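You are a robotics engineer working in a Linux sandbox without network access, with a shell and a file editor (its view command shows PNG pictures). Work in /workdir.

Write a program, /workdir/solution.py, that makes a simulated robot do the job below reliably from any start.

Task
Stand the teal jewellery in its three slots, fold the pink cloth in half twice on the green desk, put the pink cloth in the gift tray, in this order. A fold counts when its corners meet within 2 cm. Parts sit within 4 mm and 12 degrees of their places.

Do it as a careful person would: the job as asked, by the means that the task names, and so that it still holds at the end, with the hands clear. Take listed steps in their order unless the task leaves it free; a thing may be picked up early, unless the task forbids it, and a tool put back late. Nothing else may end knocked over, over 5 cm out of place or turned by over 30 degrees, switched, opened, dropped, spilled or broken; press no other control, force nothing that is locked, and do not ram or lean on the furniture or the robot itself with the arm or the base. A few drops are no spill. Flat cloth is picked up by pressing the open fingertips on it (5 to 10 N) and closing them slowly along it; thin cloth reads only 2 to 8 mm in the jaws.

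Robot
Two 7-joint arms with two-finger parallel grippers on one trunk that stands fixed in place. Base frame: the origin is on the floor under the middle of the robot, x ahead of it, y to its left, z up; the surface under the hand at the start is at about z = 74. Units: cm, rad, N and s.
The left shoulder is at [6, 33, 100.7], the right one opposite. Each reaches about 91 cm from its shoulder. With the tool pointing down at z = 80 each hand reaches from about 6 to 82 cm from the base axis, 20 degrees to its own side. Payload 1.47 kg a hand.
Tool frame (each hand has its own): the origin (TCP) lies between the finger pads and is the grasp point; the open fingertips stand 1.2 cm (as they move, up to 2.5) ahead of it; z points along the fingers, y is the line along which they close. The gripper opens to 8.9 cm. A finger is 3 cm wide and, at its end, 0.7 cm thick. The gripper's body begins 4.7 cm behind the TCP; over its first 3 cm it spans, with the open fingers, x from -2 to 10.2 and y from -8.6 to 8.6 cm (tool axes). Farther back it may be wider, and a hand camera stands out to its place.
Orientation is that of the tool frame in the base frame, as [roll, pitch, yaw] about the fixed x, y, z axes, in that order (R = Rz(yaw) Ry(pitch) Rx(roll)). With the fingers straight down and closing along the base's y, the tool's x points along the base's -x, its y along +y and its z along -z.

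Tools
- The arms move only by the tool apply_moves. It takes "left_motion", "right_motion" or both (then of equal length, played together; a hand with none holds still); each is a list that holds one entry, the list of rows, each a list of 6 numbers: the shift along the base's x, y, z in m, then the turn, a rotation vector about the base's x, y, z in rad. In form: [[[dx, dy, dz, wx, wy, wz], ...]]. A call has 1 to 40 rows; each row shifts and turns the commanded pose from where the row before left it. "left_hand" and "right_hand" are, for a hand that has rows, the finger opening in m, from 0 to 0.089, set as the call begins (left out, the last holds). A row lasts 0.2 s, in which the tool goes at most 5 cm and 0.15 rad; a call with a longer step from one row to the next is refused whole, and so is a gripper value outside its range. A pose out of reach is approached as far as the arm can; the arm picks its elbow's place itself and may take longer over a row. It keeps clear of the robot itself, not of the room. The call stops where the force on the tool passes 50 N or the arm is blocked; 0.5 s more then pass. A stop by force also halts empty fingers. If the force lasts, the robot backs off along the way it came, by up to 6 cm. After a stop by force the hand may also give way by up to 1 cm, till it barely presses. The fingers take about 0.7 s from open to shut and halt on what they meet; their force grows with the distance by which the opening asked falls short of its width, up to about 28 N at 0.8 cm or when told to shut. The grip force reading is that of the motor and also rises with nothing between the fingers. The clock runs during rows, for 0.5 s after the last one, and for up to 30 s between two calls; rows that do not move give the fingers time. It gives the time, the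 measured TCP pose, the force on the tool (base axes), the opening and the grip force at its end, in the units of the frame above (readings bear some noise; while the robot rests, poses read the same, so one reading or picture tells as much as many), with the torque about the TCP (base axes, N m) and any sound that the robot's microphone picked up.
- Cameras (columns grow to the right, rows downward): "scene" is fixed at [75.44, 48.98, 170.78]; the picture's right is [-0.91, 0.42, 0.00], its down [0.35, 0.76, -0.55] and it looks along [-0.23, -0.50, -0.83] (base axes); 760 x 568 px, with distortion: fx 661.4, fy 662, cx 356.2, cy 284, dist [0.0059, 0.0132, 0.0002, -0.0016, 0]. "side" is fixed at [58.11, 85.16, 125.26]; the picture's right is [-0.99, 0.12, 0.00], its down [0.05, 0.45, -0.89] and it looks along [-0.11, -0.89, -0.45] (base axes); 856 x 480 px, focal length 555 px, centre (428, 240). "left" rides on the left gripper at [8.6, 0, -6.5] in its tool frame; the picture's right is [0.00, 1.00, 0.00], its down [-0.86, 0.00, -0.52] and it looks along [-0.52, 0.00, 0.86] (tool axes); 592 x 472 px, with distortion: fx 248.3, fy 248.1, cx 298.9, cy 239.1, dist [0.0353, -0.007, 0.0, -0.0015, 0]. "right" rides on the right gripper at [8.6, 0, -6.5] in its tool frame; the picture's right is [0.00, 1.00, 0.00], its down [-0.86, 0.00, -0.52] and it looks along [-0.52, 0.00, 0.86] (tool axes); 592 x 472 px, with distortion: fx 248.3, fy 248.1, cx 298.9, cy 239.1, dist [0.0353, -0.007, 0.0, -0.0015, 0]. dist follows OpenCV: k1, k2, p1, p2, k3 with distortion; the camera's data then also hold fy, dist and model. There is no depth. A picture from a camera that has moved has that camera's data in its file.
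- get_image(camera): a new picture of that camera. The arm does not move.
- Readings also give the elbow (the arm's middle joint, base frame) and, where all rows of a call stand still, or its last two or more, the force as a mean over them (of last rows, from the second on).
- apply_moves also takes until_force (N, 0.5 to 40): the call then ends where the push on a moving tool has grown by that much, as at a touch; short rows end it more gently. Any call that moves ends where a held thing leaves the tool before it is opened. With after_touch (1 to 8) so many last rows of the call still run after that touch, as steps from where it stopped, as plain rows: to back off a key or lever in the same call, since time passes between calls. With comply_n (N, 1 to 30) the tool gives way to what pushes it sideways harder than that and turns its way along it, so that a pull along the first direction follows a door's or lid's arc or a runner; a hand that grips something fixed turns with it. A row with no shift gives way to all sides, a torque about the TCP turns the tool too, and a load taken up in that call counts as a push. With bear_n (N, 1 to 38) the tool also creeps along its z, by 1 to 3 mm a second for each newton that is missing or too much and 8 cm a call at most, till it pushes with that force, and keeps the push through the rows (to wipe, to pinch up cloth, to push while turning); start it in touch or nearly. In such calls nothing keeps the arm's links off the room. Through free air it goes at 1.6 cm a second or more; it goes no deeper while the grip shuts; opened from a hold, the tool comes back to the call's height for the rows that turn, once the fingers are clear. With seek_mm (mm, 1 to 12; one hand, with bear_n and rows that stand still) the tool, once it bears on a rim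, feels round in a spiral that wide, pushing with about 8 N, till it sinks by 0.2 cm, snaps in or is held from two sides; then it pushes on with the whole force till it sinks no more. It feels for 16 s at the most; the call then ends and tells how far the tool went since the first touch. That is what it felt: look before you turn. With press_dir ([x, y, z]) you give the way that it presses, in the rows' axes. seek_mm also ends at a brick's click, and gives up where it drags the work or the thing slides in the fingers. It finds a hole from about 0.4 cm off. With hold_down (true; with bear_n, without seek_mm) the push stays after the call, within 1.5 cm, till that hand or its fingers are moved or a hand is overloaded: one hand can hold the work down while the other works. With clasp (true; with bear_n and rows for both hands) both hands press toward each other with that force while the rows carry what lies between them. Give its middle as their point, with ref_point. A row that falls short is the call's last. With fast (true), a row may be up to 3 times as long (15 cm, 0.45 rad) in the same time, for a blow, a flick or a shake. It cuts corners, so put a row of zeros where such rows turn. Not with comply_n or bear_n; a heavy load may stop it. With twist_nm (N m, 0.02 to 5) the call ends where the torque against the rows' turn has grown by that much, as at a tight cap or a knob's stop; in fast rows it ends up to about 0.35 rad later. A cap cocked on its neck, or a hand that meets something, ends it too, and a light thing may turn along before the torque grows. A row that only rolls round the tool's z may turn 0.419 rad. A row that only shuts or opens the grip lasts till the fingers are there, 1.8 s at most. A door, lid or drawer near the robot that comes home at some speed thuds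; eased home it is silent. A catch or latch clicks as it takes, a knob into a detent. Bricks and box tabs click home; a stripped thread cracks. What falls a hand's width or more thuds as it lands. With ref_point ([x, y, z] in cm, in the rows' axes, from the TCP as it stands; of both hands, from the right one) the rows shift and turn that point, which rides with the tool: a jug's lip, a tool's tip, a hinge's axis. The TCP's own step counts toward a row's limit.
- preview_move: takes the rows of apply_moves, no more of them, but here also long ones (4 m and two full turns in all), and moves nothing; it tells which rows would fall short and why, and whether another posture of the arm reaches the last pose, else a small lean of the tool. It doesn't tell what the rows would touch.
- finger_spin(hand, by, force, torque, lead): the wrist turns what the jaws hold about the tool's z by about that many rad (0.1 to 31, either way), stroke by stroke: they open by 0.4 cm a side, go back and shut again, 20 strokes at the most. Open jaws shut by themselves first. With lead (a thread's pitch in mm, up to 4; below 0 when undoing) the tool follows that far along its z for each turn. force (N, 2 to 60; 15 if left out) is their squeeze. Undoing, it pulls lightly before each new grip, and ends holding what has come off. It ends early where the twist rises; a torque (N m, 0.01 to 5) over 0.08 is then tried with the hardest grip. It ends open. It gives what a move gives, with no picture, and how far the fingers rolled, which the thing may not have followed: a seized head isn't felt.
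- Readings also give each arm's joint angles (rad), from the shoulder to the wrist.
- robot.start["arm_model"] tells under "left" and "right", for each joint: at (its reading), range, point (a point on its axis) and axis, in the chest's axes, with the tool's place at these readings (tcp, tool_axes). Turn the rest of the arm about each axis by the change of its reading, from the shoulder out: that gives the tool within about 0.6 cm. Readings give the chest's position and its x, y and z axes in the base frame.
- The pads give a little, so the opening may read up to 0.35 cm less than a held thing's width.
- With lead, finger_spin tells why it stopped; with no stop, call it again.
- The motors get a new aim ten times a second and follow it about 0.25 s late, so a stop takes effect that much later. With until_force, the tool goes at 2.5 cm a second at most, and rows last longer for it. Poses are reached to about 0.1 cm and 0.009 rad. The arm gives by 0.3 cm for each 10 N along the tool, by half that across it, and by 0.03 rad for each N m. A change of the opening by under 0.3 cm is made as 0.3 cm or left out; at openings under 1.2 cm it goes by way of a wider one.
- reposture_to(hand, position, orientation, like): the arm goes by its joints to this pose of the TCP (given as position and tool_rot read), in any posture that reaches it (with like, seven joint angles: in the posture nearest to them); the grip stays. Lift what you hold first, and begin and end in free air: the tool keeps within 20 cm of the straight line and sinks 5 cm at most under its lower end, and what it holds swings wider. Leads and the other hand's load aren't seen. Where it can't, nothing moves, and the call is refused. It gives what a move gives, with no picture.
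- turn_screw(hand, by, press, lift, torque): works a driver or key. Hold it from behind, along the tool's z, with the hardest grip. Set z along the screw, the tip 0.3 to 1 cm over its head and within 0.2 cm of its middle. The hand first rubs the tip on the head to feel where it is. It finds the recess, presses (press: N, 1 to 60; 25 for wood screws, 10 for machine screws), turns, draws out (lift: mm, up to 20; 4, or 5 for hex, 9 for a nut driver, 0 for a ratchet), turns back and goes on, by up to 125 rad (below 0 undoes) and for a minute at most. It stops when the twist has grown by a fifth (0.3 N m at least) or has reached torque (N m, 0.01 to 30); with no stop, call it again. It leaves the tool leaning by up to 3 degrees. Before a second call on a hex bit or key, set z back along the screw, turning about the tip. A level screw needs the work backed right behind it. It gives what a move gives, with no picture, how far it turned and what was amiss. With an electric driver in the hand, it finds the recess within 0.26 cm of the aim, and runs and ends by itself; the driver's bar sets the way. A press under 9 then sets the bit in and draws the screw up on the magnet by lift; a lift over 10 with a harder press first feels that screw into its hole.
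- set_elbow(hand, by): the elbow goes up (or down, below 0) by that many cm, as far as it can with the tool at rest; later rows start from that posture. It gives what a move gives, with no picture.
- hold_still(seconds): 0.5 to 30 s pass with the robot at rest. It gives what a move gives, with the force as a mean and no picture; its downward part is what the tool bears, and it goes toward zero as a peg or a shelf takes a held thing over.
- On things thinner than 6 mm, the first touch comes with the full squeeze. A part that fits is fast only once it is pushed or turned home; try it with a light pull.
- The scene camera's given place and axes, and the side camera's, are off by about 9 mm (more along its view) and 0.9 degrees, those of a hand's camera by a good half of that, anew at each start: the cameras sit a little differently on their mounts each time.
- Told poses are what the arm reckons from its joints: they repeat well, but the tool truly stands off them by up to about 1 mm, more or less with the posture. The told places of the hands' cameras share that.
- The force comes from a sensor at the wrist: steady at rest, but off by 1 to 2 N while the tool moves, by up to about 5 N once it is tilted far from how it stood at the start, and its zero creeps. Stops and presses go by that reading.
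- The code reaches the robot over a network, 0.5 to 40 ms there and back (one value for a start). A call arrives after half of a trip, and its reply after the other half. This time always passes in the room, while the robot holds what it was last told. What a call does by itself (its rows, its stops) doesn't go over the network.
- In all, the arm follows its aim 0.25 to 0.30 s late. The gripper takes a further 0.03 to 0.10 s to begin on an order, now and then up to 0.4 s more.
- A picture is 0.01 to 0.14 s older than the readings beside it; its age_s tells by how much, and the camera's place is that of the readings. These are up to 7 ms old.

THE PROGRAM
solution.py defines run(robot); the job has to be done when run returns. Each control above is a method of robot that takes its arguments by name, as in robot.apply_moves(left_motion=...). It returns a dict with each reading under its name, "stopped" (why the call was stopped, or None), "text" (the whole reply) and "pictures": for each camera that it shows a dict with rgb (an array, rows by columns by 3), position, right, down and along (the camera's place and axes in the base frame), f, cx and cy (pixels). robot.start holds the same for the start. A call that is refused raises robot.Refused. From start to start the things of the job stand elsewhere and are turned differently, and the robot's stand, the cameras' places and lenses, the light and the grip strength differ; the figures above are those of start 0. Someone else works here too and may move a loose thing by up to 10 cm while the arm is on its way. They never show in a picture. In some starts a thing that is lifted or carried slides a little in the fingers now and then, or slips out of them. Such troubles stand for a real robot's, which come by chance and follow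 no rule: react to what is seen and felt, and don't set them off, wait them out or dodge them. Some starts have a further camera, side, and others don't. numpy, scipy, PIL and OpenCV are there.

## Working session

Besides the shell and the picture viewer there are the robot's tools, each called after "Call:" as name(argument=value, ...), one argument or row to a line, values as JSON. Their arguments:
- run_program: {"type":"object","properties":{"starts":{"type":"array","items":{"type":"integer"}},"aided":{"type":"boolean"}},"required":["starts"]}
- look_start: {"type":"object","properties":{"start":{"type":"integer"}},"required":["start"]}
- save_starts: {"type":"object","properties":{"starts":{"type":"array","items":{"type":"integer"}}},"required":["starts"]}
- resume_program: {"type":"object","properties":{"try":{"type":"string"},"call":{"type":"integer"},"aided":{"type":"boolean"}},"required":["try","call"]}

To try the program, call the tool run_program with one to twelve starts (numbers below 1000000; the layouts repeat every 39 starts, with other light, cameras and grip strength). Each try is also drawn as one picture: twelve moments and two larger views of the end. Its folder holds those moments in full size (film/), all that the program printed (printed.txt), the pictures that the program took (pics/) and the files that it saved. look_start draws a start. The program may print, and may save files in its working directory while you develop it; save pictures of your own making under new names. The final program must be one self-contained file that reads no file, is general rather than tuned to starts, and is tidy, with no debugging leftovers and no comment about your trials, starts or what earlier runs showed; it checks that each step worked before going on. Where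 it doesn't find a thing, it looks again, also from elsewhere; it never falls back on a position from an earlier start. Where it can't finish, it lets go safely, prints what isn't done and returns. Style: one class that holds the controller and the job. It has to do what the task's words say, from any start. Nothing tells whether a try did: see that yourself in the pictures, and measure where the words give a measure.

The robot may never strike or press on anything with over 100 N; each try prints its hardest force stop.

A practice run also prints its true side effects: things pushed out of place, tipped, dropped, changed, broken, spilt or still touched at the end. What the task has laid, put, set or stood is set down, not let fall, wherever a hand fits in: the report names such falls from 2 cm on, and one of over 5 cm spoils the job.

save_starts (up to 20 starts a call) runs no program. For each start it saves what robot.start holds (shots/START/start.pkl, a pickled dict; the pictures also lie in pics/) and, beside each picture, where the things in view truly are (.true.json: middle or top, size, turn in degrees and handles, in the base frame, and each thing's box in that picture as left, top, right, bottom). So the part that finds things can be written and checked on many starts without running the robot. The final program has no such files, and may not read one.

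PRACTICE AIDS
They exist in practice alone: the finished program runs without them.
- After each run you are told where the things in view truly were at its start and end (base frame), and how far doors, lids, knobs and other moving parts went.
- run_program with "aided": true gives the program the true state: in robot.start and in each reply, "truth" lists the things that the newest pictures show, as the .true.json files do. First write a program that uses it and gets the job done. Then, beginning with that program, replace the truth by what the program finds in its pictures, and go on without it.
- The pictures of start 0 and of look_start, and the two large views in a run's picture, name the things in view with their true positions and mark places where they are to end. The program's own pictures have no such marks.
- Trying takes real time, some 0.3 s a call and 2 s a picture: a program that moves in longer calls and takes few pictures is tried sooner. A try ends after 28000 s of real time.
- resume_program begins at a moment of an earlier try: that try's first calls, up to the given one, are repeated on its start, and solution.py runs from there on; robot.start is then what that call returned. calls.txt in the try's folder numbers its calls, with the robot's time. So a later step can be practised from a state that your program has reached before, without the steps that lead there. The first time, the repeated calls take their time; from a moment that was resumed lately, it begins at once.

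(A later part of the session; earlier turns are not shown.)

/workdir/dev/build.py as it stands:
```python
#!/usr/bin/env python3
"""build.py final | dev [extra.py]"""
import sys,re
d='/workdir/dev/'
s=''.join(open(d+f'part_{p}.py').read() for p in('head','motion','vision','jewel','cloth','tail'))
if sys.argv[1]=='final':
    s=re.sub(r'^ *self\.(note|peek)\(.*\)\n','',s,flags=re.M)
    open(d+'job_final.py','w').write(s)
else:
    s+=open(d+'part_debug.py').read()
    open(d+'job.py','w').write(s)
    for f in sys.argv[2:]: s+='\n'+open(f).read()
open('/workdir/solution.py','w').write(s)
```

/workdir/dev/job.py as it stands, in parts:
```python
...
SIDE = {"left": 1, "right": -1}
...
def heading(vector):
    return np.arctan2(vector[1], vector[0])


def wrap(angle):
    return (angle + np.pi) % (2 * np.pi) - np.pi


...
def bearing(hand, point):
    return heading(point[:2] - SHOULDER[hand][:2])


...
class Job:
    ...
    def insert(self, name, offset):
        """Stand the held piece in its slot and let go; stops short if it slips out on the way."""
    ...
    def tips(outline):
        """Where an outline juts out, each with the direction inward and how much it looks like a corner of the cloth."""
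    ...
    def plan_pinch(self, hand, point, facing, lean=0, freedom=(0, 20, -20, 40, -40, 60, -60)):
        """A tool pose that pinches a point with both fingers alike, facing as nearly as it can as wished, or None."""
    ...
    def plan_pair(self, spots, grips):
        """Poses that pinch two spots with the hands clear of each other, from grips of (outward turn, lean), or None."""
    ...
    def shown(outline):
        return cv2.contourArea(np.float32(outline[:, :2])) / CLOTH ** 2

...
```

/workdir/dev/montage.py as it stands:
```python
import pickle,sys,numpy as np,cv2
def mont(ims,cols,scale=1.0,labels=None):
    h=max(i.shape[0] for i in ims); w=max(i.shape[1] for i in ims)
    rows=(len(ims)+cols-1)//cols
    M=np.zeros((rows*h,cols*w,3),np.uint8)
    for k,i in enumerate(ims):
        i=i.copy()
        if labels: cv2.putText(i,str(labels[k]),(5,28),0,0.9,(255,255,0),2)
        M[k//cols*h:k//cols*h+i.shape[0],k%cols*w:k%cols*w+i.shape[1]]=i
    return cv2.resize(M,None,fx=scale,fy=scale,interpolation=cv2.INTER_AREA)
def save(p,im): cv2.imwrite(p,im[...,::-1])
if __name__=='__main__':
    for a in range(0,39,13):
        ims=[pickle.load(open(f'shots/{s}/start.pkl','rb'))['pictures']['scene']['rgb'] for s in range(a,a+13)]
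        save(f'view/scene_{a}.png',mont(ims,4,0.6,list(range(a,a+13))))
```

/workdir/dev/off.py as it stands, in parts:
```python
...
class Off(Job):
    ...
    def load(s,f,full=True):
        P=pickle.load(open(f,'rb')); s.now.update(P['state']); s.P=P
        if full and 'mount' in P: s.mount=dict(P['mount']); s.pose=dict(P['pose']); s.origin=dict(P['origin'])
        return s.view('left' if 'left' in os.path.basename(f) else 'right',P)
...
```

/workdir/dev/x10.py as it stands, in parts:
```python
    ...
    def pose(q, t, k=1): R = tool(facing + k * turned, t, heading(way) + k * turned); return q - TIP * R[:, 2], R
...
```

```bash
cd /workdir; cat dev/part_jewel.py
```

```text
    # ------------------------------------------------------- seeing the pieces

    def stand(self, name, pose=None):
        """Centre and axis of a piece on the rest."""
        pose = self.pose["rest"] if pose is None else pose
        return place(pose, PIECES[name]["stand"]), unit(pose[2] + np.pi / 2)

    def seat(self, name):
        """Centre and axis of a piece in its slot."""
        piece, pose = PIECES[name], self.pose["tray"]
        return place(pose, (piece["slot"], SLOT_Y, piece["stand"][2] + INSERT_Z - REST_Z)), unit(pose[2] + np.pi / 2)

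    def others(self, name):
        """Name, centre and axis of the other pieces."""
        return [(other, *(self.seat if other in self.seated else self.stand)(other))
                for other in PIECES if other != name]

    def rims(self, view, name, centre, axis):
        """The two rims of a piece in the picture."""
        piece, angles = PIECES[name], np.linspace(0, 2 * np.pi, 48, endpoint=False)[:, None]
        first = np.cross(axis, [0.6, 0.48, 0.64])
        first /= np.linalg.norm(first)
        rim = centre + piece["radius"] * (np.cos(angles) * first + np.sin(angles) * np.cross(axis, first))
        return self.project(view, np.r_[rim - axis * piece["width"] / 2, rim + axis * piece["width"] / 2])

    def silhouette(self, view, name, centre, axis):
        mask, pixels = np.zeros(view["teal"].shape, np.uint8), self.rims(view, name, centre, axis)
        if (pixels > -999).all():
            cv2.fillConvexPoly(mask, cv2.convexHull(np.int32(pixels * 16)), 1, shift=4)
        return mask > 0

    def likeness(self, view, name, centre, axis):
        """How much of the piece's silhouette is teal, less what is teal just outside it."""
        shape = self.silhouette(view, name, centre, axis)
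        border = grow(shape, 5) & ~grow(shape, 1)
        return (view["teal"][shape].sum() - view["teal"][border].sum()) / (shape.sum() + 1)

    def teal_blobs(self, view, name):
        """The pixels of each teal patch that is not one of the other pieces."""
        teal = view["teal"].copy()
        for other in self.others(name):
            teal &= ~grow(self.silhouette(view, *other), 4)
        count, labels = cv2.connectedComponents(grow(teal, 4).astype(np.uint8))
        blobs = [np.argwhere(teal & (labels == label))[:, ::-1] for label in range(1, count)]
        return [blob for blob in blobs if len(blob) > 25]

    def fit_piece(self, views, name, near, shape, starts):
        """Fit `shape`, a function from parameters to centre and axis, to the teal patch nearest to a point."""
        compass = np.array([unit(a)[:2] for a in np.arange(24) * np.pi / 12]).T
        extents = []
        for view in views:
            spot = self.project(view, near)
            blobs = [b for b in self.teal_blobs(view, name) if np.linalg.norm(b - spot, axis=1).min() < 90]
            if not blobs:
                return None
            extents.append((max(blobs, key=len) @ compass).max(0) + 0.7)

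        def misfits(x):
            return np.concatenate([(self.rims(view, name, *shape(x)) @ compass).max(0) - extent
                                   for view, extent in zip(views, extents)])

        rough = [least_squares(misfits, start, loss="soft_l1", max_nfev=30).x for start in starts]
        best = min((least_squares(misfits, x, loss="cauchy", max_nfev=30) for x in rough), key=lambda fit: fit.cost)
        self.note("fit", name, best.x, np.median(np.abs(best.fun)))
        return best.x if np.median(np.abs(best.fun)) < 2 else None

    def spot_stray(self, name, near):
        """Roughly where a piece lies that is neither held nor on the rest: looked for near a point, then all over."""
        desk = self.pose["desk"]
        target = at(near, DESK_Z)
        poses = [("right", self.viewpoint("right", target, bearing("right", target), 24))]
        poses += [(hand, self.overview(hand, desk[1] + y)) for hand, y in (("right", -8), ("right", -30), ("left", 22))]
        for hand, goal in poses:
            if hand == "left":
                self.go_home("right")
            self.travel({hand: goal}, width=OPEN)
            view = self.picture(hand)
            grid = self.from_above(view, desk[:2] - DESK_HALF, desk[:2] + DESK_HALF, 0.4, DESK_Z + 1.5)[0].reshape(-1, 3)
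            pixels = self.project(view, grid)
            for blob in sorted(self.teal_blobs(view, name), key=len, reverse=True):
                apart = np.linalg.norm(pixels - (blob.min(0) + blob.max(0)) / 2, axis=1)
                if apart.min() < 8:
                    return grid[np.argmin(apart)]
        raise RuntimeError(f"the {name} was not found")

    def find_stray(self, name, near):
        """Centre and axis of a stray piece, and the hand that looked at it."""
        def shape(x):
            return x[:3], np.cos(x[4]) * unit(x[3]) + np.sin(x[4]) * UP

        for _ in range(3):
            near = self.spot_stray(name, near)
            hand = "left" if spare_reach("left", at(near, 84), tool(0)) > 2 else "right"
            self.go_home("right" if hand == "left" else "left")
            views = []
            for facing in bearing(hand, near) + np.array([-1.0, 1.0]):
                self.travel({hand: self.viewpoint(hand, near, facing, 14)}, width=OPEN)
                views.append(self.picture(hand))
            starts = [np.r_[near, yaw, rise] for yaw in np.arange(4) * np.pi / 4 for rise in (0, 1.3)]
            found = self.fit_piece(views, name, near, shape, starts)
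            if found is not None:
                centre, axis = shape(found)
                return centre, axis * np.copysign(1, axis[2]), hand
        raise RuntimeError(f"how the {name} lies could not be made out")

    # ------------------------------------------------------- moving the pieces

    def holds(self, hand, width):
        return abs(self.opening(hand) - width + 0.1) < 0.3

    def take(self, hand, position, axes, width, opening):
        """Come down over a thing of that width, grip it and lift it a little; the pose it was gripped at, or None."""
        self.travel({hand: (position + 3.5 * UP, axes)}, width=opening)
        self.go(hand, (position, axes), step=0.5, until_force=3)
        gripped = self.position(hand), self.axes(hand)
        if self.arrived(hand, position, 0.45):
            self.grip([hand], max(width - 0.8, 0))
        self.shift(hand, 2.5 * UP, step=1.25)
        if self.holds(hand, width) and self.now[hand + "_gripper_force"] > 6:
            return gripped
        self.shift(hand, 6 * UP, width=opening)
        return None

    def face_pose(self, name, centre, facing, tilt):
        """The tool pose that takes a standing piece by its faces, no deeper than its slot will allow."""
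        piece, axes = PIECES[name], tool(facing, tilt)
        clear = REST_Z + 0.45 - piece["stand"][2] + FINGER * np.sin(abs(tilt))
        return centre - (TIP + max(piece["radius"] - 2, clear / np.cos(tilt))) * axes[:, 2], axes

    def plan_piece(self, name, *places):
        """The least tilt that reaches the piece at all places (centre, axis), their facings, and what it spares."""
        def best(centre, axis, tilt):
            return max((min(self.spare("right", *self.face_pose(name, centre, facing, tilt), opening, 3), 3),
                        np.cos(facing - bearing("right", centre)), facing)
                       for facing in heading(axis) + np.array([1, -1]) * np.pi / 2)

        opening, plans = PIECES[name]["width"] + 2.4, []
        for tilt in np.radians(np.arange(0, 21 if name == "ring" else 36, 5)):
            spares, _, facings = zip(*(best(*place_, tilt) for place_ in places))
            plans.append((tilt, facings, min(*spares, 1.0)))
        return max(plans, key=lambda plan: plan[2])

    def look_closely(self, thing, position, axes, back, height, **options):
        """Hover near a tool pose and refine the thing's pose; the picture, or None if the thing has moved."""
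        hover = position - back * axes[:, 0] - height * axes[:, 2]
        self.travel({"right": (hover, axes)}, height=position[2] + 4, **options)
        self.call("hold_still", seconds=0.5)
        view = self.picture("right")
        pose = self.fit(view, thing, self.pose[thing], (0.6, 0.3, 0.15))
        if pose is None:
            return None
        self.pose[thing] = pose
        return view

    def on_rest(self, name):
        """Look whether the piece stands on the rest, and where the rest is now."""
        for _ in range(3):
            tilt, facings, _ = self.plan_piece(name, self.stand(name), self.seat(name))
            pose = self.face_pose(name, self.stand(name)[0], facings[0], tilt)
            view = self.look_closely("rest", *pose, 1, 10, width=PIECES[name]["width"] + 2.4)
            if view is not None and self.likeness(view, name, *self.stand(name)) > 0.4:
                return True
            before = self.pose["rest"]
            self.locate("rest", "right")
            if view is not None and np.linalg.norm(self.pose["rest"] - before) < 0.5:
                break
        return False

    def take_by_faces(self, name, centre, axis):
        """Take a standing piece; its centre in the tool frame, or None."""
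        tilt, facings, _ = self.plan_piece(name, (centre, axis), self.seat(name))
        width = PIECES[name]["width"]
        position, axes = self.face_pose(name, centre, facings[0], tilt)
        opening = next((o for o in width + np.array([2.4, 1.4]) if self.headroom(name, position, axes, o) > 0), width + 0.7)
        gripped = self.take("right", position, axes, width, opening)
        return gripped and (centre - gripped[0]) @ gripped[1] * [1, 0, 1]

    def ground(self, name, points, margin=0.15):
        """The height of what stands on the desk within a margin of these points, apart from the named piece."""
        tray, heights = self.pose["tray"], np.full(len(points), DESK_Z)
        heights[gap_to_box(self.pose["rest"], REST_HALF, points) < margin] = REST_Z
        heights[gap_to_box(tray, TRAY_HALF, points) < margin] = RIM_Z
        inside = gap_to_box(tray, np.array(TRAY_HALF) - 0.4 - margin, points) == 0
        heights[inside] = np.where(unplace(tray, points[inside])[:, 1] > 6.15 - margin, INSERT_Z, COMPARTMENT[2])
        for other, centre, axis in self.others(name):
            radius, width = PIECES[other]["radius"], PIECES[other]["width"]
            heights[gap_to_box((*centre[:2], heading(axis)), (width / 2, radius), points) < margin] = centre[2] + radius
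        return heights

    def headroom(self, name, position, axes, opening):
        """How far the tips of the opened fingers stay above what stands round a piece."""
        tips = [(x, side * (opening / 2 + y), tip_at(opening))
                for x in np.linspace(-FINGER, FINGER, 9) for y in (0, 0.4, 0.8) for side in (-1, 1)]
        tips = position + np.array(tips) @ axes.T
        return (tips[:, 2] - self.ground(name, tips)).min()

    def take_across(self, hand, name, centre, axis):
        """Take a piece across its diameter, sticking out at the side; its centre in the tool frame, or None."""
        radius, width = PIECES[name]["radius"], PIECES[name]["width"]
        opening, options = min(2 * radius + 1.4, OPEN), []
        low = centre[2] - max(width / 2 - 0.15, 0.3 if axis[2] < 0.95 else 0)
        for facing in heading(axis) + np.radians(np.arange(0, 360, 10 if axis[2] > 0.95 else 180)):
            for tilt in np.radians([0, 15, 30]):
                axes = tool(facing, tilt)
                tips = at(centre + (1.1 if radius < FINGER else 0.5) * unit(facing), low + FINGER * np.sin(tilt) / 2)
                position = tips - tip_at(2 * radius) * axes[:, 2]
                spare = self.spare(hand, position, axes, opening, 4)
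                options.append((min(spare, 1), min(self.headroom(name, position, axes, opening), -0.1), -tilt,
                                np.cos(facing - bearing(hand, centre)), facing, position))
        _, _, tilt, _, facing, position = max(options, key=lambda option: option[:4])
        gripped = self.take(hand, position, tool(facing, -tilt), 2 * radius, opening)
        return gripped and (centre - gripped[0]) @ gripped[1] * [1, 0, 1]

    def set_down(self, hand, name):
        """Lay the held piece on a free part of the desk that both hands reach; where it was laid."""
        desk = self.pose["desk"]
        spots = np.mgrid[-20:-10:2.0, -20:35:2.0, 0:1].reshape(3, -1).T + at(desk, 82)
        room = np.minimum(gap_to_box(self.pose["tray"], TRAY_HALF, spots), gap_to_box(self.pose["rest"], REST_HALF, spots))
        spot = max(zip(spots, room), key=lambda s: min(s[1], *(spare_reach(h, s[0], tool(0)) + 3 for h in SIDE)))[0]
        self.travel({hand: (spot, tool(bearing(hand, spot)))}, height=86)
        self.go(hand, (at(spot, DESK_Z), None), step=0.5, until_force=2)
        self.grip([hand], min(self.opening(hand) + 1.5, OPEN))
        self.shift(hand, 9 * UP)
        return spot

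    def hand_over(self, name, offset):
        """Pass a piece that the left hand holds across to the right hand, by its faces; its centre there, or None."""
        radius, width = PIECES[name]["radius"], PIECES[name]["width"]
        middle = np.array([max(self.pose["desk"][0] - 11, 44), 0, 87.5])
        giving, taking = tool(np.pi / 2, -np.pi / 4), tool(0, np.pi / 4, np.pi / 2)
        taken = np.array([0, 0, TIP + max(radius - 2, 0.6)])
        self.travel({"right": (middle - taking @ (taken + [0, 0, 9]), taking)}, width=width + 2)
        self.travel({"left": (middle - giving @ offset, giving)})
        if self.holds("left", 2 * radius):
            goal = self.position("left") + self.axes("left") @ offset - taking @ taken
            self.go("right", (goal - 2 * taking[:, 2], taking))
            self.go("right", (goal, taking), step=0.3, until_force=3)
            self.grip(["right"], max(width - 0.8, 0))
        passed = self.holds("right", width)
        if passed:
            self.grip(["left"], min(2 * radius + 1.5, OPEN), rows=2)
        else:
            self.grip(["right"], width + 2)
        self.move({hand: [(self.position(hand) + [0, SIDE[hand] * 8, 1], None)] for hand in SIDE})
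        if self.holds("left", 2 * radius):
            self.go_home("right")
            self.set_down("left", name)
        self.go_home("left")
        return taken if passed else None

    def take_stray(self, name, near):
        """Get a stray piece into the right hand, by its faces; its centre in the tool frame, or None."""
        centre, axis, hand = self.find_stray(name, near)
        self.note("stray", name, centre, axis, hand)
        if axis[2] < 0.55:
            self.go_home("left")
            return self.take_by_faces(name, centre, axis)
        offset = self.take_across(hand, name, centre, axis)
        if offset is not None and hand == "left" and self.axes(hand)[:, 2] @ -axis > 0.97:
            return self.hand_over(name, offset)
        if offset is not None:
            self.set_down(hand, name)
        self.go_home("left")
        return None

    def feel_into_slot(self, name, home, axes):
        """Lower the held piece at and beside its slot till it sinks in; true if it does.

        The piece may have slid in the fingers, so its depth is measured from the highest touch.
        """
        centre, axis = self.seat(name)
        width, depth = PIECES[name]["width"], INSERT_Z - centre[2] + PIECES[name]["radius"]
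        level = home[2] + depth
        self.go("right", (at(home, level + 4), axes), (at(home, level + 1.6), axes), step=3)
        for aside in (0, 0.07, -0.07, 0.7, 0, 0.07, -0.07, 0.14, -0.14, 0.21, -0.21):
            self.go("right", (at(home + aside * axis, self.position("right")[2]), axes), step=0.5)
            self.go("right", (at(home + aside * axis, home[2] - 0.8), axes), step=0.25, until_force=5)
            self.note("touch", aside, self.position("right") - home, self.force("right"))
            if not self.holds("right", width):
                return False
            if self.position("right")[2] < level - 0.45 * depth:
                return True
            level = max(level, self.position("right")[2])
            self.shift("right", (depth + 0.4) * UP, step=1)
        return False

    def insert(self, name, offset):
        """Stand the held piece in its slot and let go; stops short if it slips out on the way."""
        width, tilt = PIECES[name]["width"], np.arccos(min(-self.axes("right")[2, 2], 1))
        if tilt > np.radians(37) or self.plan_piece(name, self.seat(name))[0] > tilt:
            tilt = self.plan_piece(name, self.seat(name))[0]
        for along in (0, 0, 0.6, -0.6):
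            centre, axis = self.seat(name)
            facing = max(heading(axis) + np.array([1, -1]) * np.pi / 2, key=lambda facing: (
                min(self.spare("right", centre - tool(facing, tilt) @ offset, tool(facing, tilt), width, 3), 3),
                np.cos(facing - bearing("right", centre))))
            view = self.look_closely("tray", centre - tool(facing, tilt) @ offset, tool(facing, tilt), 4, 8)
            if not self.holds("right", width):
                return
            if view is None:
                self.locate("tray", "right")
                continue
            centre, axis = self.seat(name)
            axes = tool(nearest_facing(axis, facing), tilt)
            if self.feel_into_slot(name, centre + along * np.cross(axis, UP) - axes @ offset, axes):
                self.grip(["right"], width + 2)
            if not self.holds("right", width):
                self.shift("right", 4 * UP, step=2)
                return
        self.set_down("right", name)

    def in_slot(self, name):
        """Look whether the piece stands in its slot."""
        tilt, facings, _ = self.plan_piece(name, self.seat(name))
        for _ in range(2):
            view = self.look_closely("tray", *self.face_pose(name, self.seat(name)[0], facings[0], tilt), 4, 9)
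            if view is not None:
                self.note("in slot", name, self.likeness(view, name, *self.seat(name)))
                return self.likeness(view, name, *self.seat(name)) > 0.55
            self.locate("tray", "right")
        return False

    def stand_piece(self, name):
        """Bring a piece from the rest to its slot, and from wherever it gets to if it slips."""
        left_rest = False
        for _ in range(10):
            centre, axis = self.seat(name)
            pull = max(range(12), key=lambda pull: self.plan_piece(name, (centre - pull * unit(0), axis))[2])
            near = self.position("right") if left_rest else self.stand(name)[0]
            if pull and not left_rest:
                self.relocate("tray", self.pose["tray"] - [pull + 1, 0, 0], 0.1)
            if not left_rest and self.on_rest(name):
                offset = self.take_by_faces(name, *self.stand(name))
            else:
                offset, left_rest = self.take_stray(name, near), True
            if offset is not None:
                left_rest = True
                self.insert(name, offset)
                near = self.position("right")
                if np.linalg.norm((near - self.seat(name)[0])[:2]) < 7 and self.in_slot(name):
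                    return self.seated.append(name)
        raise RuntimeError(f"the {name} could not be brought to its slot")

    def stand_jewellery(self):
        self.go_home("left")
        for name in PIECES:
            self.stand_piece(name)

    # --------------------------------------------------- making room on the desk

    def plan_hold(self, name, goal):
        """The best hold for bringing a thing to a goal pose: a function from pose to tool pose, and what it spares."""
        def hold(point, facing, tilt):
            def tool_pose(pose):
                axes = tool(pose[2] + facing, tilt)
                return place(pose, point) + FINGER * np.sin(tilt) * UP - (TIP - 0.2) * axes[:, 2], axes

            return tool_pose, min(2.0, *(self.spare("right", *tool_pose(pose), min(thickness + 3.5, OPEN), 8)
                                         for pose in (self.pose[name], goal)))

        thickness, holds = HOLDS[name]
        return max((hold(point, facing, tilt) for tilt in np.radians([0, 10, 20, 30]) for point, facing in holds),
                   key=lambda option: option[1])

    def relocate(self, name, goal, lift):
        """Take hold of the rest or the tray and bring it to the goal pose, `lift` above the desk."""
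        thickness = HOLDS[name][0]
        for _ in range(4):
            self.grip(["right"], min(thickness + 3.5, OPEN), rows=1)
            if self.look_closely(name, *self.plan_hold(name, goal)[0](self.pose[name]), 1, 12) is None:
                self.locate(name, "right")
                continue
            tool_pose = self.plan_hold(name, goal)[0]
            (start, start_axes), (end, end_axes) = tool_pose(self.pose[name]), tool_pose(goal)
            self.travel({"right": (start + 3 * UP, start_axes)})
            if self.go("right", (start, start_axes), step=0.5, until_force=4):
                self.grip(["right"], max(thickness - 1, 0))
                self.go("right", (start + lift * UP, start_axes), (end + lift * UP, end_axes),
                        (end + min(lift, 0.8) * UP, end_axes), step=2.5 if lift > 0.5 else 0.7)
                self.go("right", (end - 0.4 * UP, end_axes), step=0.3, until_force=4)
                self.grip(["right"], min(thickness + 3.5, OPEN))
            self.shift("right", 8 * UP, step=2.5)
            self.pose[name] = goal
            self.locate(name, "right")
            error = self.pose[name] - goal
            self.note("relocated", name, error)
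            if np.linalg.norm(error[:2]) < 1.5 and abs(np.sin(error[2])) < 0.15:
                return
        raise RuntimeError(f"the {name} could not be moved")

    def lift_between(self, start, goal):
        """How high the rest has to be carried on the straight way between two poses."""
        body = [(x, y, 0) for x in (-10.5, -5, 0, 5, 10.5) for y in (-3, 3)]
        swept = np.array([place(pose, body) for pose in np.linspace(start, goal, 12)])
        if min(np.linalg.norm(swept - at(self.seat(name)[0], 0), axis=-1).min() for name in PIECES) < 9:
            return 10.0
        return 4.5 if gap_to_box(self.pose["tray"], TRAY_HALF, swept).min() < 1.5 else 1.5

    def park_rest(self):
        """Set the empty rest aside, so that the desk's left part is free for the cloth."""
        desk, tray, rest = (self.pose[name] for name in ("desk", "tray", "rest"))
        body = [(x, y, 0) for x in (-10.5, -5, 0, 5, 10.5) for y in (-3, 3)]
        options = []
        for yaw in rest[2] + np.radians(np.arange(-90, 91, 15)):
            centres = np.mgrid[-22:12:1.5, -42:10:1.5, 0:1].reshape(3, -1).T + at(desk, 0)
            points = centres[:, None] + place((0, 0, yaw), body)
            free = self.on_desk(points, 1).all(1) & (gap_to_box(tray, TRAY_HALF, points).min(1) > 3)
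            free &= np.linalg.norm(centres - at(self.seat("bangle")[0], 0), axis=1) > 13
            for centre, reach_left in zip(centres[free], points[free, :, 1].max(1)):
                cost = 3 * max(reach_left - desk[1] + 5, 0) + np.linalg.norm(centre[:2] - rest[:2]) / 5
                options.append((cost + abs(yaw - rest[2]), np.r_[centre[:2], yaw]))
        options = sorted(options, key=lambda option: option[0])[:300]
        options.sort(key=lambda option: option[0] + 1.5 * self.lift_between(rest, option[1]))
        for _, goal in options:
            if self.plan_hold("rest", goal)[1] > 1:
                self.origin["rest"] = rest
                return self.relocate("rest", goal, self.lift_between(rest, goal))
        raise RuntimeError("there is no room to set the rest aside")

    def put_back(self):
        goal = self.origin["rest"]
        self.relocate("rest", goal, self.lift_between(self.pose["rest"], goal))
```

```bash
cd /workdir; cat dev/part_vision.py; cat dev/x11.py
```

```text
    # -------------------------------------------------------------- pictures

    def picture(self, hand):
        return self.view(hand, self.call("get_image", camera=hand)["pictures"][hand])

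    def view(self, hand, shot):
        """A hand camera's picture with its lens, its colour masks and the part that the fingers leave free."""
        rgb = np.asarray(shot["rgb"], np.float32)
        red, blue, _ = np.moveaxis(shades(cv2.GaussianBlur(rgb, (0, 0), 0.8)), -1, 0)
        view = dict(hand=hand, rgb=rgb, position=np.array(shot["position"]), lens=shot.get("dist", np.zeros(5)),
                    axes=Rotation.from_matrix([shot["right"], shot["down"], shot["along"]]).as_matrix(),
                    focal=np.array([shot["f"], shot.get("fy", shot["f"])]), centre=np.array([shot["cx"], shot["cy"]]),
                    teal=red < -0.3, pink=(red > 0.2) & (red + 2 * blue > 0.15),
                    green=(abs(red + 0.06) < 0.15) & (abs(blue + 0.14) < 0.14) & (rgb[..., 1] > 50))
        free = np.zeros(rgb.shape[:2], np.uint8)
        free[1:int(0.85 * len(free)), 1:-1] = 1
        gap = self.opening(hand) / 2
        tip = tip_at(2 * gap) + 0.55
        finger = [(gap - 0.5, tip), (gap + 1.3, tip), (gap - 0.5, -5), (gap / 2 + 7, -5), (gap / 2 + 5, -2.5)]
        for side in (-1, 1):
            corners = np.array([(x, side * y, z) for x in (-2, 2) for y, z in finger])
            pixels = self.project(view, self.position(hand) + corners @ self.axes(hand).T)
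            cv2.fillConvexPoly(free, cv2.convexHull(pixels[pixels[:, 1] > 0].astype(np.int32)), 0)
        view["free"] = free > 0
        view["bare"] = view["free"] & ~grow(view["teal"] | view["pink"], 2)
        return view

    def camera(self, view, mount=None):
        """Place and axes of the camera, corrected for how it sits on its mount."""
        mount = self.mount[view["hand"]] if mount is None else mount
        return view["position"] + mount[:3] @ view["axes"], turn(mount[3:]).T @ view["axes"]

    def project(self, view, points, mount=None):
        eye, axes = self.camera(view, mount)
        local = (points - eye) @ axes.T
        x, y = np.moveaxis(local[..., :2] / np.maximum(local[..., 2:], 1e-3), -1, 0)
        k1, k2, p1, p2, k3 = view["lens"]
        r = np.minimum(x * x + y * y, 3)
        gain = 1 + r * (k1 + r * (k2 + r * k3))
        bent = np.stack([x * gain + 2 * p1 * x * y + p2 * (r + 2 * x * x),
                         y * gain + 2 * p2 * x * y + p1 * (r + 2 * y * y)], -1)
        return np.where((r < 3)[..., None], bent * view["focal"] + view["centre"], -999)

    @staticmethod
    def sample(image, pixels):
        """Colours or mask values at a two-dimensional array of pixel positions."""
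        values = cv2.remap(image.astype(np.float32), pixels.astype(np.float32), None, cv2.INTER_LINEAR)
        return values > 0.5 if image.dtype == bool else values

    def from_above(self, view, low, high, cell, z, *layers):
        """A grid of points at height z, and layers of the picture as they look there."""
        xs, ys = np.arange(low[0], high[0], cell), np.arange(low[1], high[1], cell)
        grid = np.stack(np.meshgrid(xs, ys, [z], indexing="ij"), -1)[:, :, 0]
        pixels = self.project(view, grid)
        return [grid] + [self.sample(view[layer], pixels) for layer in layers]

    def on_desk(self, points, margin=0.0):
        return (np.abs(unplace(self.pose["desk"], points)[..., :2]) < np.array(DESK_HALF) - margin).all(-1)

    def match(self, view, name, centre, span, yaws, cell):
        """The pose near `centre` at which the thing's looks correlate best with the picture, and how well."""
        z, patches = LOOKS[name]
        radius = np.hypot(*patches[0][1])
        low, high = centre[:2] - span - radius, centre[:2] + span + radius
        grid, rgb, seen = self.from_above(view, low, high, cell, z, "rgb", "bare")
        seen = (seen & self.on_desk(grid)).astype(np.float32)
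        image = shades(rgb) * seen[..., None]
        half = int(radius / cell)
        window = grid[:2 * half + 1, :2 * half + 1] - grid[half, half]

        def slide(layer, stencil):
            return cv2.matchTemplate(np.ascontiguousarray(layer), stencil.astype(np.float32), cv2.TM_CCORR)

        best = (None, -1.0)
        for yaw in yaws:
            local = (window @ turn(UP * yaw))[..., :2]
            looks, inside = np.zeros(window.shape), np.zeros(window.shape[:2])
            for middle, size, colour in patches:
                patch = (np.abs(local - middle) < size).all(-1)
                looks[patch], inside[patch] = shades(colour), 1
            count = slide(seen, inside) + 1
            image_sum = np.array([slide(image[..., k], inside) for k in range(3)])
            looks_sum = np.array([slide(seen, looks[..., k]) for k in range(3)])
            shared = slide(image, looks) - (image_sum * looks_sum).sum(0) / count
            image_spread = slide((image ** 2).sum(-1), inside) - (image_sum ** 2).sum(0) / count
            looks_spread = slide(seen, (looks ** 2).sum(-1)) - (looks_sum ** 2).sum(0) / count
            spread = np.sqrt(np.abs(np.maximum(image_spread, looks_spread / 4) * looks_spread)) + 1e-2
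            score = shared / spread * np.minimum(count / inside.sum() / 0.6, 1)
            i, j = np.unravel_index(np.argmax(score), score.shape)
            if score[i, j] > best[1]:
                best = (np.r_[grid[i + half, j + half, :2], yaw], score[i, j])
        return best

    def edges(self, view, name, pose, reach):
        """Where the picture shows the points of a thing's outline, looked for within `reach` of that pose."""
        eye = unplace(pose, self.camera(view)[0])
        model = []
        for middle, half, z_without, z_within, step in OUTLINES[name]:
            for k in range(4):
                out, along = unit(k * np.pi / 2), unit((k + 1) * np.pi / 2)
                depth, length = half[k % 2], half[1 - k % 2]
                z = z_without if (eye - at(middle, 0)) @ out > depth else z_within
                if z is not None:
                    offsets = np.linspace(-0.85, 0.85, int(np.clip(4 * length, 1, 24)) + 2)[1:-1] * length
                    model += [np.r_[at(middle, z) + depth * out + o * along, out, step, depth] for o in offsets]
        local, out, step, depth = np.split(np.array(model), [3, 6, 9], axis=1)
        points, out = place(pose, local), out @ turn(UP * pose[2]).T
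        pixels = self.project(view, points)
        along = self.project(view, points + 0.05 * np.cross(UP, out)) - pixels
        along /= np.linalg.norm(along, axis=1, keepdims=True) + 1e-9
        across = along[:, ::-1] * [-1, 1]
        scale = (across * (self.project(view, points + 0.05 * out) - pixels)).sum(1, keepdims=True) / 0.05
        across *= np.sign(scale)
        offsets = np.arange(-24, 24.1, 0.5)
        near = np.abs(offsets) <= np.maximum(np.minimum(reach, depth) * np.abs(scale), 2)
        scan = pixels[:, None] + offsets[:, None] * across[:, None]
        colours = np.mean([self.sample(view["rgb"], scan + k * along[:, None]) for k in (-1.5, -0.5, 0.5, 1.5)], 0)
        slope = -2 * gaussian_filter1d((colours * step[:, None]).sum(-1), 1.6, axis=1, order=1)
        peak = np.argmax(np.where(near, slope, -np.inf), 1).clip(1, len(offsets) - 2)
        before, top, after = (slope[np.arange(len(peak)), peak + k] for k in (-1, 0, 1))
        offset = offsets[peak] + 0.25 * (before - after) / np.minimum(before - 2 * top + after, -1e-6)
        visible = (self.sample(view["bare"], scan) | ~near).all(1)
        found = visible & (top > 2) & (top >= before) & (top >= after)
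        return dict(view=view, name=name, local=local[found], across=across[found], visible=visible.sum(),
                    pixels=(pixels + offset[:, None] * across)[found])

    def misfit(self, edges, pose, mount=None):
        pixels = self.project(edges["view"], place(pose, edges["local"]), mount)
        return ((pixels - edges["pixels"]) * edges["across"]).sum(1)

    def fit(self, view, name, pose, reaches=(0.8, 0.4, 0.2), share=0.55):
        """The thing's pose from its edges in one picture, or None if too few of them agree."""
        for reach in reaches:
            edges, start = self.edges(view, name, pose, reach), pose
            if len(edges["local"]) < 12:
                return None
            pose = least_squares(lambda p: np.r_[self.misfit(edges, p), (p - start) * [1, 1, 10]], start,
                                 loss="cauchy").x
        return pose if (np.abs(self.misfit(edges, pose)) < 1.5).sum() > share * edges["visible"] else None

    def search(self, view, name):
        """The thing's pose anywhere on the desk, or None."""
        yaws = np.radians(np.arange(0, 360 if name == "tray" else 180, 6))
        pose, score = self.match(view, name, self.pose["desk"], np.array(DESK_HALF), yaws, 0.5)
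        if score < 0.6:
            return None
        pose = self.match(view, name, pose, 1.5, pose[2] + np.radians([-4, -2, 0, 2, 4]), 0.25)[0]
        pose = self.fit(view, name, pose, share=0.3)
        if pose is not None and name == "rest":
            flipped = pose + [0, 0, np.pi]
            if name in self.pose:
                return pose if np.cos(pose[2] - self.pose[name][2]) > 0 else flipped
            return max(pose, flipped, key=lambda p: sum(self.likeness(view, n, *self.stand(n, p)) for n in PIECES))
        return pose

    def find_desk(self, views):
        """The desk's pose, from where its front part parts green from the rest best, then from its edges."""
        cell, border, votes = 0.5, 12, 0
        for view in views:
            grid, green, bare = self.from_above(view, (8, -95), (95, 75), cell, DESK_Z, "green", "bare")
            votes = votes + np.where(green, 1.0, -1.0) * bare
        front = np.ones((2 * border, int(2 * DESK_HALF[1] / cell)), np.float32)
        stencil = np.pad(front, ((border, 0), (border, border)), constant_values=-1)
        score = cv2.matchTemplate(np.sign(votes).astype(np.float32), stencil, cv2.TM_CCORR)
        i, j = np.unravel_index(np.argmax(score), score.shape)
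        pose = np.r_[grid[i + border, j + border, :2] + DESK_HALF, 0]
        fits = [self.fit(view, "desk", pose, (2, 0.8, 0.4), 0.3) for view in views]
        fits = [fit for fit in fits if fit is not None]
        return np.mean(fits, 0) if fits else None

    def calibrate(self, views):
        """Fit the camera mounts and the poses of desk, rest and tray to all pictures together."""
        names, sightings = list(OUTLINES), []
        for view in views:
            for name in names:
                pose = self.pose[name]
                if name != "desk":
                    pose, score = self.match(view, name, pose, 2.5, pose[2] + np.radians([-2, 0, 2]), 0.25)
                    if score < 0.55:
                        continue
                pose = self.fit(view, name, pose, (2, 0.8, 0.4) if name == "desk" else (0.8, 0.4, 0.2), 0.3)
                if pose is not None:
                    sightings.append(self.edges(view, name, pose, 0.25))

        def unpack(x):
            return dict(zip(SIDE, x[:12].reshape(2, 6))), dict(zip(names, x[12:].reshape(-1, 3)))

        def misfits(x):
            mounts, poses = unpack(x)
            return np.concatenate([mount / MOUNT_SPREAD for mount in mounts.values()]
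                                  + [self.misfit(e, poses[e["name"]], mounts[e["view"]["hand"]]) for e in sightings])

        x = np.concatenate([*self.mount.values(), *(self.pose[name] for name in names)])
        for loss in ("soft_l1", "cauchy"):
            x = least_squares(misfits, x, loss=loss, f_scale=0.8, x_scale="jac", max_nfev=40).x
            self.mount, self.pose = unpack(x)
            sightings = [self.edges(e["view"], e["name"], self.pose[e["name"]], 0.25) for e in sightings]

    def overview(self, hand, y):
        return np.array([self.pose["desk"][0] - 15, y, 104.5]), tool(0, np.radians(25))

    def locate(self, name, hand):
        """Find the rest or the tray anew: from above its last place, then from across the desk."""
        middle = self.pose["desk"][1]
        poses = [self.overview(hand, middle + SIDE[hand] * y) for y in (20, 5, 32)]
        if name in self.pose:
            target = at(self.pose[name], DESK_Z)
            poses.insert(0, self.viewpoint(hand, target, bearing(hand, target), 24))
        for goal in poses:
            self.travel({hand: goal})
            pose = self.search(self.picture(hand), name)
            if pose is not None:
                self.pose[name] = pose
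                return
        raise RuntimeError(f"the {name} was not found")

    def survey(self):
        """Find the desk, the rest and the tray, and learn how the hand cameras sit on their mounts."""
        views = [self.view(hand, self.now["pictures"][hand]) for hand in SIDE]
        for hand in SIDE:
            self.unwind(hand, np.array([36, 22 * SIDE[hand], 105.0]), tool(0, np.radians(20)))
            views.append(self.picture(hand))
        desk = self.find_desk(views)
        if desk is None:
            raise RuntimeError("the desk was not found")
        self.pose["desk"] = desk
        things = {"left": "rest", "right": "tray"}
        self.travel({hand: self.overview(hand, desk[1] + 22 * SIDE[hand]) for hand in SIDE})
        for hand, name in things.items():
            views.append(self.picture(hand))
            pose = self.search(views[-1], name)
            if pose is None:
                self.locate(name, hand)
            else:
                self.pose[name] = pose
        for facing in (-1.3, 1.3):
            self.travel({hand: self.viewpoint(hand, at(self.pose[name], REST_Z), facing, 17)
                         for hand, name in things.items()})
            views += [self.picture(hand) for hand in SIDE]
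        self.calibrate(views)
        self.origin = dict(self.pose)

import os
class Enough(Exception): pass
def rel(j, way):
    C = j.corners(); d = C - C.mean(0)
    return f"along {np.round(d @ way, 1)} side {np.round(d @ np.cross(UP, way), 1)} z {np.round(C[:, 2] - 74, 1)} max {max(j.gaps())}"
def lay(j, hand, tag, v, facing, end, way, run, hang):
    R = tool(facing, np.radians(v['lean']), heading(-way))
    pts = [end - l * way + z * UP for l, z in ((run, hang + 2), (0.7 * run, hang - 1.5), (0.45 * run, hang - 5), (4, v['z'] + 0.8), (0, v['z']))]
    path = [(p - TIP * R[:, 2], R) for p in pts]
    j.go(hand, (at(path[0][0], path[0][0][2] + 2), R), path[0], step=2.5)
    j.call('hold_still', seconds=0.5); j.go(hand, path[0]); j.note('R', tag, 'hang', rel(j, way), j.opening(hand), j.now[hand + '_gripper_force'])
    j.go(hand, *path[1:], step=v.get('step', 1.8)); j.note('R', tag, 'laid', rel(j, way))
    j.grip([hand], 2.3); here = j.position(hand)
    j.go(hand, (here + v['brush'] * way, None), (here + (v['brush'] + 1) * way + 9 * UP, None), step=1.8)
def fold2(j, q, v):
    far = (q[2] + q[3]) / 2; line = unit(heading(far - (q[0] + q[1]) / 2)); p = far - (14.6 - v['s']) * line
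    for hand, other in (('right', 'left'), ('left', 'right')):
        pose = j.plan_crease(hand, p, heading(line), v['w'])
        if pose: break
    else: return j.note('R no reach')
    j.go_home(other); j.pinch({hand: pose}, v['w'], v['f']); hang = 15.3 - v['w'] / 2
    j.go(hand, (at(j.position(hand), DESK_Z + hang + 5), None), step=2); j.note('R', 'F2', 'up  ', rel(j, np.cross(UP, line)), j.opening(hand), j.now[hand + '_gripper_force'])
    b = j.bench(); end = at((max(b[0] + 9, 42), b[1] - 7), DESK_Z)
    lay(j, hand, 'F2', v, -SIDE[hand] * np.pi / 2, end, -unit(0), min(24, b[0] + 36 - end[0]), hang)
    return True
def pick(j, q, v):
    far = (q[2] + q[3]) / 2; crease = (q[0] + q[1]) / 2; body = unit(heading(far - crease))
    for ac in (1, -1):
        pose = j.plan_crease('right', crease + v['inset'] * body, heading(body) + ac * np.pi / 2, v['w'])
        if pose: break
    else: return j.note('R no reach')
    j.go_home('left'); j.pinch({'right': pose}, v['w'], v['f']); here = j.position('right')
    j.go('right', (here + 5 * body + 6 * UP, None), (at(here + 7 * body, DESK_Z + 18), None), step=2.5)
    return heading(body) + ac * np.pi / 2
def transfer(j, q, v):
    f = pick(j, q, v)
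    if f is None: return
    b = j.bench(); end = at((max(b[0] + 9, 42), b[1] - 7), DESK_Z)
    lay(j, 'right', 'T', v, np.sign(wrap(f)) * np.pi / 2, end, -unit(0), 17, 12.2); return True
def to_tray(j, q, v):
    if pick(j, q, v) is None: return
    tray = j.pose['tray']; plans = []
    for way in (tray[2], tray[2] + np.pi):
        for ac in (1, -1):
            for lean in (25, 15, 5):
                R = tool(way + ac * np.pi / 2, np.radians(lean), way + np.pi)
                P = [(place(tray, COMPARTMENT) + g * unit(way) + h * UP - TIP * R[:, 2], R) for g, h in ((-11, 16), (-11, 12), (-6, 10.8), (-2, 7.5), (2, 3.5), (4.8, 1.2))]
                plans.append((min(*(j.spare('right', *p, 2.3) for p in P), 1) + lean / 50 - np.cos(way) / 20, lean, len(plans), P, unit(way)))
    m, lean, _, P, way = max(plans); j.note('R tray plan', m, lean)
    j.go('right', (at(j.position('right'), DESK_Z + 24), None), (at(P[0][0], DESK_Z + 24), P[0][1]), P[0], step=2.5)
    j.call('hold_still', seconds=0.5); j.go('right', P[0]); j.note('R P hang', rel(j, way))
    j.go('right', *P[1:], step=1.8); j.note('R P laid', rel(j, way))
    j.grip(['right'], 2.3); here = j.position('right')
    j.go('right', (here + v['brush'] * way, None), (here + v['brush'] * way + 9 * UP, None), step=1.8)
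    j.note('R P packed', j.packed()); j.note('R P end ', rel(j, way), unplace(tray, j.corners()).round(1)[:, :2].tolist())
def MAIN(j):
    C = j.chance.choice; j.quick_start(); look = j.look_at_cloth
    def limited():
        if j.now['clock'] > 560: raise Enough
        return look()
    j.look_at_cloth = limited
    try:
        o = j.look_at_cloth()
        while True:
            o = j.flatten(o); j.note('R flat', j.gaps()); print('flat', j.story, j.gaps()); j.story.clear()
            if not j.first_fold(j.quadrangle(o)): j.note('R no reach'); j.spread(o, [], False); o = j.look_at_cloth(); continue
            o = j.look_at_cloth(); ok = j.neat(o, 1); j.note('R F1', ok, j.gaps()); print('F1', ok, j.gaps())
            if not ok: continue
            v = dict(s=C([4.8, 6.1, 7.3]), w=C([4.2, 4.7]), f=C([8, 12]), lean=C([25, 40]), z=C([1.2, 2.0]), brush=C([0, 4])); v = {k: float(x) for k, x in v.items()}; j.note('R F2', v)
            fold2(j, j.quadrangle(o), v); o = j.look_at_cloth(); j.neat(o, 2); j.note('R F2 end ', rel(j, -unit(0))); print('F2', max(j.gaps()))
            for k in range(4):
                if max(j.gaps()) > 4: break
                v = dict(inset=C([0, 0.5, 1.0]), w=C([4, 4.5]), f=C([7, 11]), lean=C([15, 25, 40]), z=C([1.2, 2.0]), brush=C([0, 3])); v = {k: float(x) for k, x in v.items()}; j.note('R T', v)
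                if k == 3 or j.now['clock'] > 500: to_tray(j, j.quadrangle(o), v); print('tray', max(j.gaps())); return
                transfer(j, j.quadrangle(o), v); o = j.look_at_cloth(); j.neat(o, 2); j.note('R T end ', rel(j, -unit(0))); print('T', max(j.gaps()))
    except Enough: print('time', j.story)
```

```bash
cd /workdir; cat dev/t_pairs.py; cat dev/off.py; nproc; free -g | head -2
```

```text
import sys; sys.path.insert(0,'/workdir/dev')
from off import *
class O2(Off):
    def note(s,*a): s.last=a
tot=dict(n=0,pair=0,good=0,hems=0,hemok=0); t0=time.time()
for D in pickle.load(open('/tmp/tips.pkl','rb'))[::2]:
    j=O2(); j.V={}; j.pose=D['pose']; C=D['C']; o=D['o']
    def which(p):
        d=np.linalg.norm(C[:,:2]-p[:2],axis=1); k=np.argsort(d)
        return k[0] if d[k[0]]<3 and d[k[1]]>4.5 else None
    r=j.choose_pair(o,[]); tot['n']+=1; tot['pair']+=bool(r)
    if r:
        ch=[which(p) for p in j.last[3:]]; tot['good']+=None not in ch and (ch[0]-ch[1])%2==1
print(tot,time.time()-t0)
for f in sorted(glob.glob('/workdir/runs/059*/c*_top.pkl')):
    P=pickle.load(open(f,'rb')); j=O2(); j.pose=P['pose']; o=P['outline']
    if o is None or j.shown(o)<0.8: continue
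    ok=set()
    for k in range(6):
        if j.choose_hem(o): ok.add(int(j.last[1]))
    print(f[-15:-8],*sorted(ok),end='; ')
"""offline Job"""
import sys,glob,pickle,time,os; sys.path.insert(0,'/workdir/dev')
from job import *
from montage import mont,save
import types
class Off(Job):
    def __init__(s,start=None):
        super().__init__(types.SimpleNamespace(start=start or {}))
    def note(s,*a): print(*a)
    def load(s,f,full=True):
        P=pickle.load(open(f,'rb')); s.now.update(P['state']); s.P=P
        if full and 'mount' in P: s.mount=dict(P['mount']); s.pose=dict(P['pose']); s.origin=dict(P['origin'])
        return s.view('left' if 'left' in os.path.basename(f) else 'right',P)
def tposes(T): return {'tray':np.r_[T['blue gift tray']['centre'][:2],np.radians(T['blue gift tray']['yaw'])],'rest':np.r_[T['jewellery rest']['centre'][:2],np.radians(T['jewellery rest']['yaw'])],'desk':np.r_[T['green desk']['top'][:2],0]}
2
               total        used        free      shared  buff/cache   available
Mem:               3           0           3           0           0           3
```

```bash
cd /workdir; cat > dev/t_pairs2.py <<'E'
import sys; sys.path.insert(0,'/workdir/dev')
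from off import *
from collections import Counter
cnt=Counter()
grips = [(0, 0), (30, 0), (-30, 0), (60, 0), (90, 0), (-60, 0), (-90, 0), (70, -20), (90, -20)]
rows=[]
for D in pickle.load(open('/tmp/tips.pkl','rb'))[::2]:
    j=Off(); j.V={}; j.pose=D['pose']; C=D['C']; o=D['o']
    def which(p):
        d=np.linalg.norm(C[:,:2]-p[:2],axis=1); k=np.argsort(d)
        return k[0] if d[k[0]]<3 and d[k[1]]>4.5 else None
    T=j.tips(o); good=[]
    for l,r in permutations(T,2):
        a,b=which(l['point']),which(r['point'])
        if a is None or b is None or (a-b)%2==0: continue
        sp={h:t['point']+3.4*t['inward'] for h,t in zip(SIDE,(l,r))}
        ahead=wrap(heading(sp['left']-sp['right'])-np.pi/2)
        if abs(ahead)>1.9: continue
        ok=j.plan_pair(sp,grips) is not None
        reach=[j.plan_pinch(h,sp[h],bearing(h,sp[h])) is not None for h in SIDE]
        good.append((ok,reach,round(np.linalg.norm(sp['left']-sp['right'])),round(np.degrees(ahead)),round(l['merit']+r['merit'],1)))
    cnt['n']+=1; cnt['has']+=bool(good); cnt['feas']+=any(g[0] for g in good)
    if good and not any(g[0] for g in good): rows.append((round(j.shown(o),2),round(j.pose['desk'][0]-25),[g[1:] for g in good]))
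print(cnt)
for r in rows[:30]: print(r)
E
python3 dev/build.py dev; python3 dev/t_pairs2.py
```

```text
Counter({'n': 94, 'has': 69, 'feas': 50})
(0.19, 35, [([True, True], 5, 14, np.float64(-2.0))])
(0.34, 35, [([True, False], 6, 51, np.float64(-1.1))])
(0.34, 35, [([True, False], 6, 51, np.float64(-1.2))])
(0.34, 35, [([True, False], 7, 51, np.float64(-0.5))])
(0.34, 35, [([True, False], 6, 52, np.float64(-0.9))])
(0.34, 35, [([True, False], 6, 51, np.float64(-0.9))])
(0.2, 45, [([True, True], 5, 19, np.float64(-2.8))])
(0.28, 50, [([True, True], 12, -61, np.float64(-2.0)), ([True, True], 6, -21, np.float64(-3.6))])
(0.19, 35, [([True, True], 5, 13, np.float64(-2.1))])
(0.28, 35, [([True, True], 6, -27, np.float64(-2.1))])
(0.26, 25, [([True, True], 5, -34, np.float64(-3.9))])
(0.26, 40, [([True, True], 8, 7, np.float64(-2.3))])
(0.42, 40, [([False, True], 21, 60, np.float64(-0.3))])
(0.37, 35, [([True, True], 6, 38, np.float64(-1.2))])
(0.22, 50, [([True, False], 7, -105, np.float64(-3.0)), ([True, False], 7, 75, np.float64(-3.0))])
(0.4, 50, [([True, True], 13, -45, np.float64(-0.7)), ([True, False], 22, 37, np.float64(-0.4))])
(0.32, 25, [([True, True], 6, 69, np.float64(-2.8))])
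(0.34, 50, [([True, True], 11, 17, np.float64(-2.6)), ([True, True], 9, 32, np.float64(-1.9))])
(0.35, 40, [([True, True], 7, -91, np.float64(-2.4)), ([True, True], 7, 89, np.float64(-2.4))])
```

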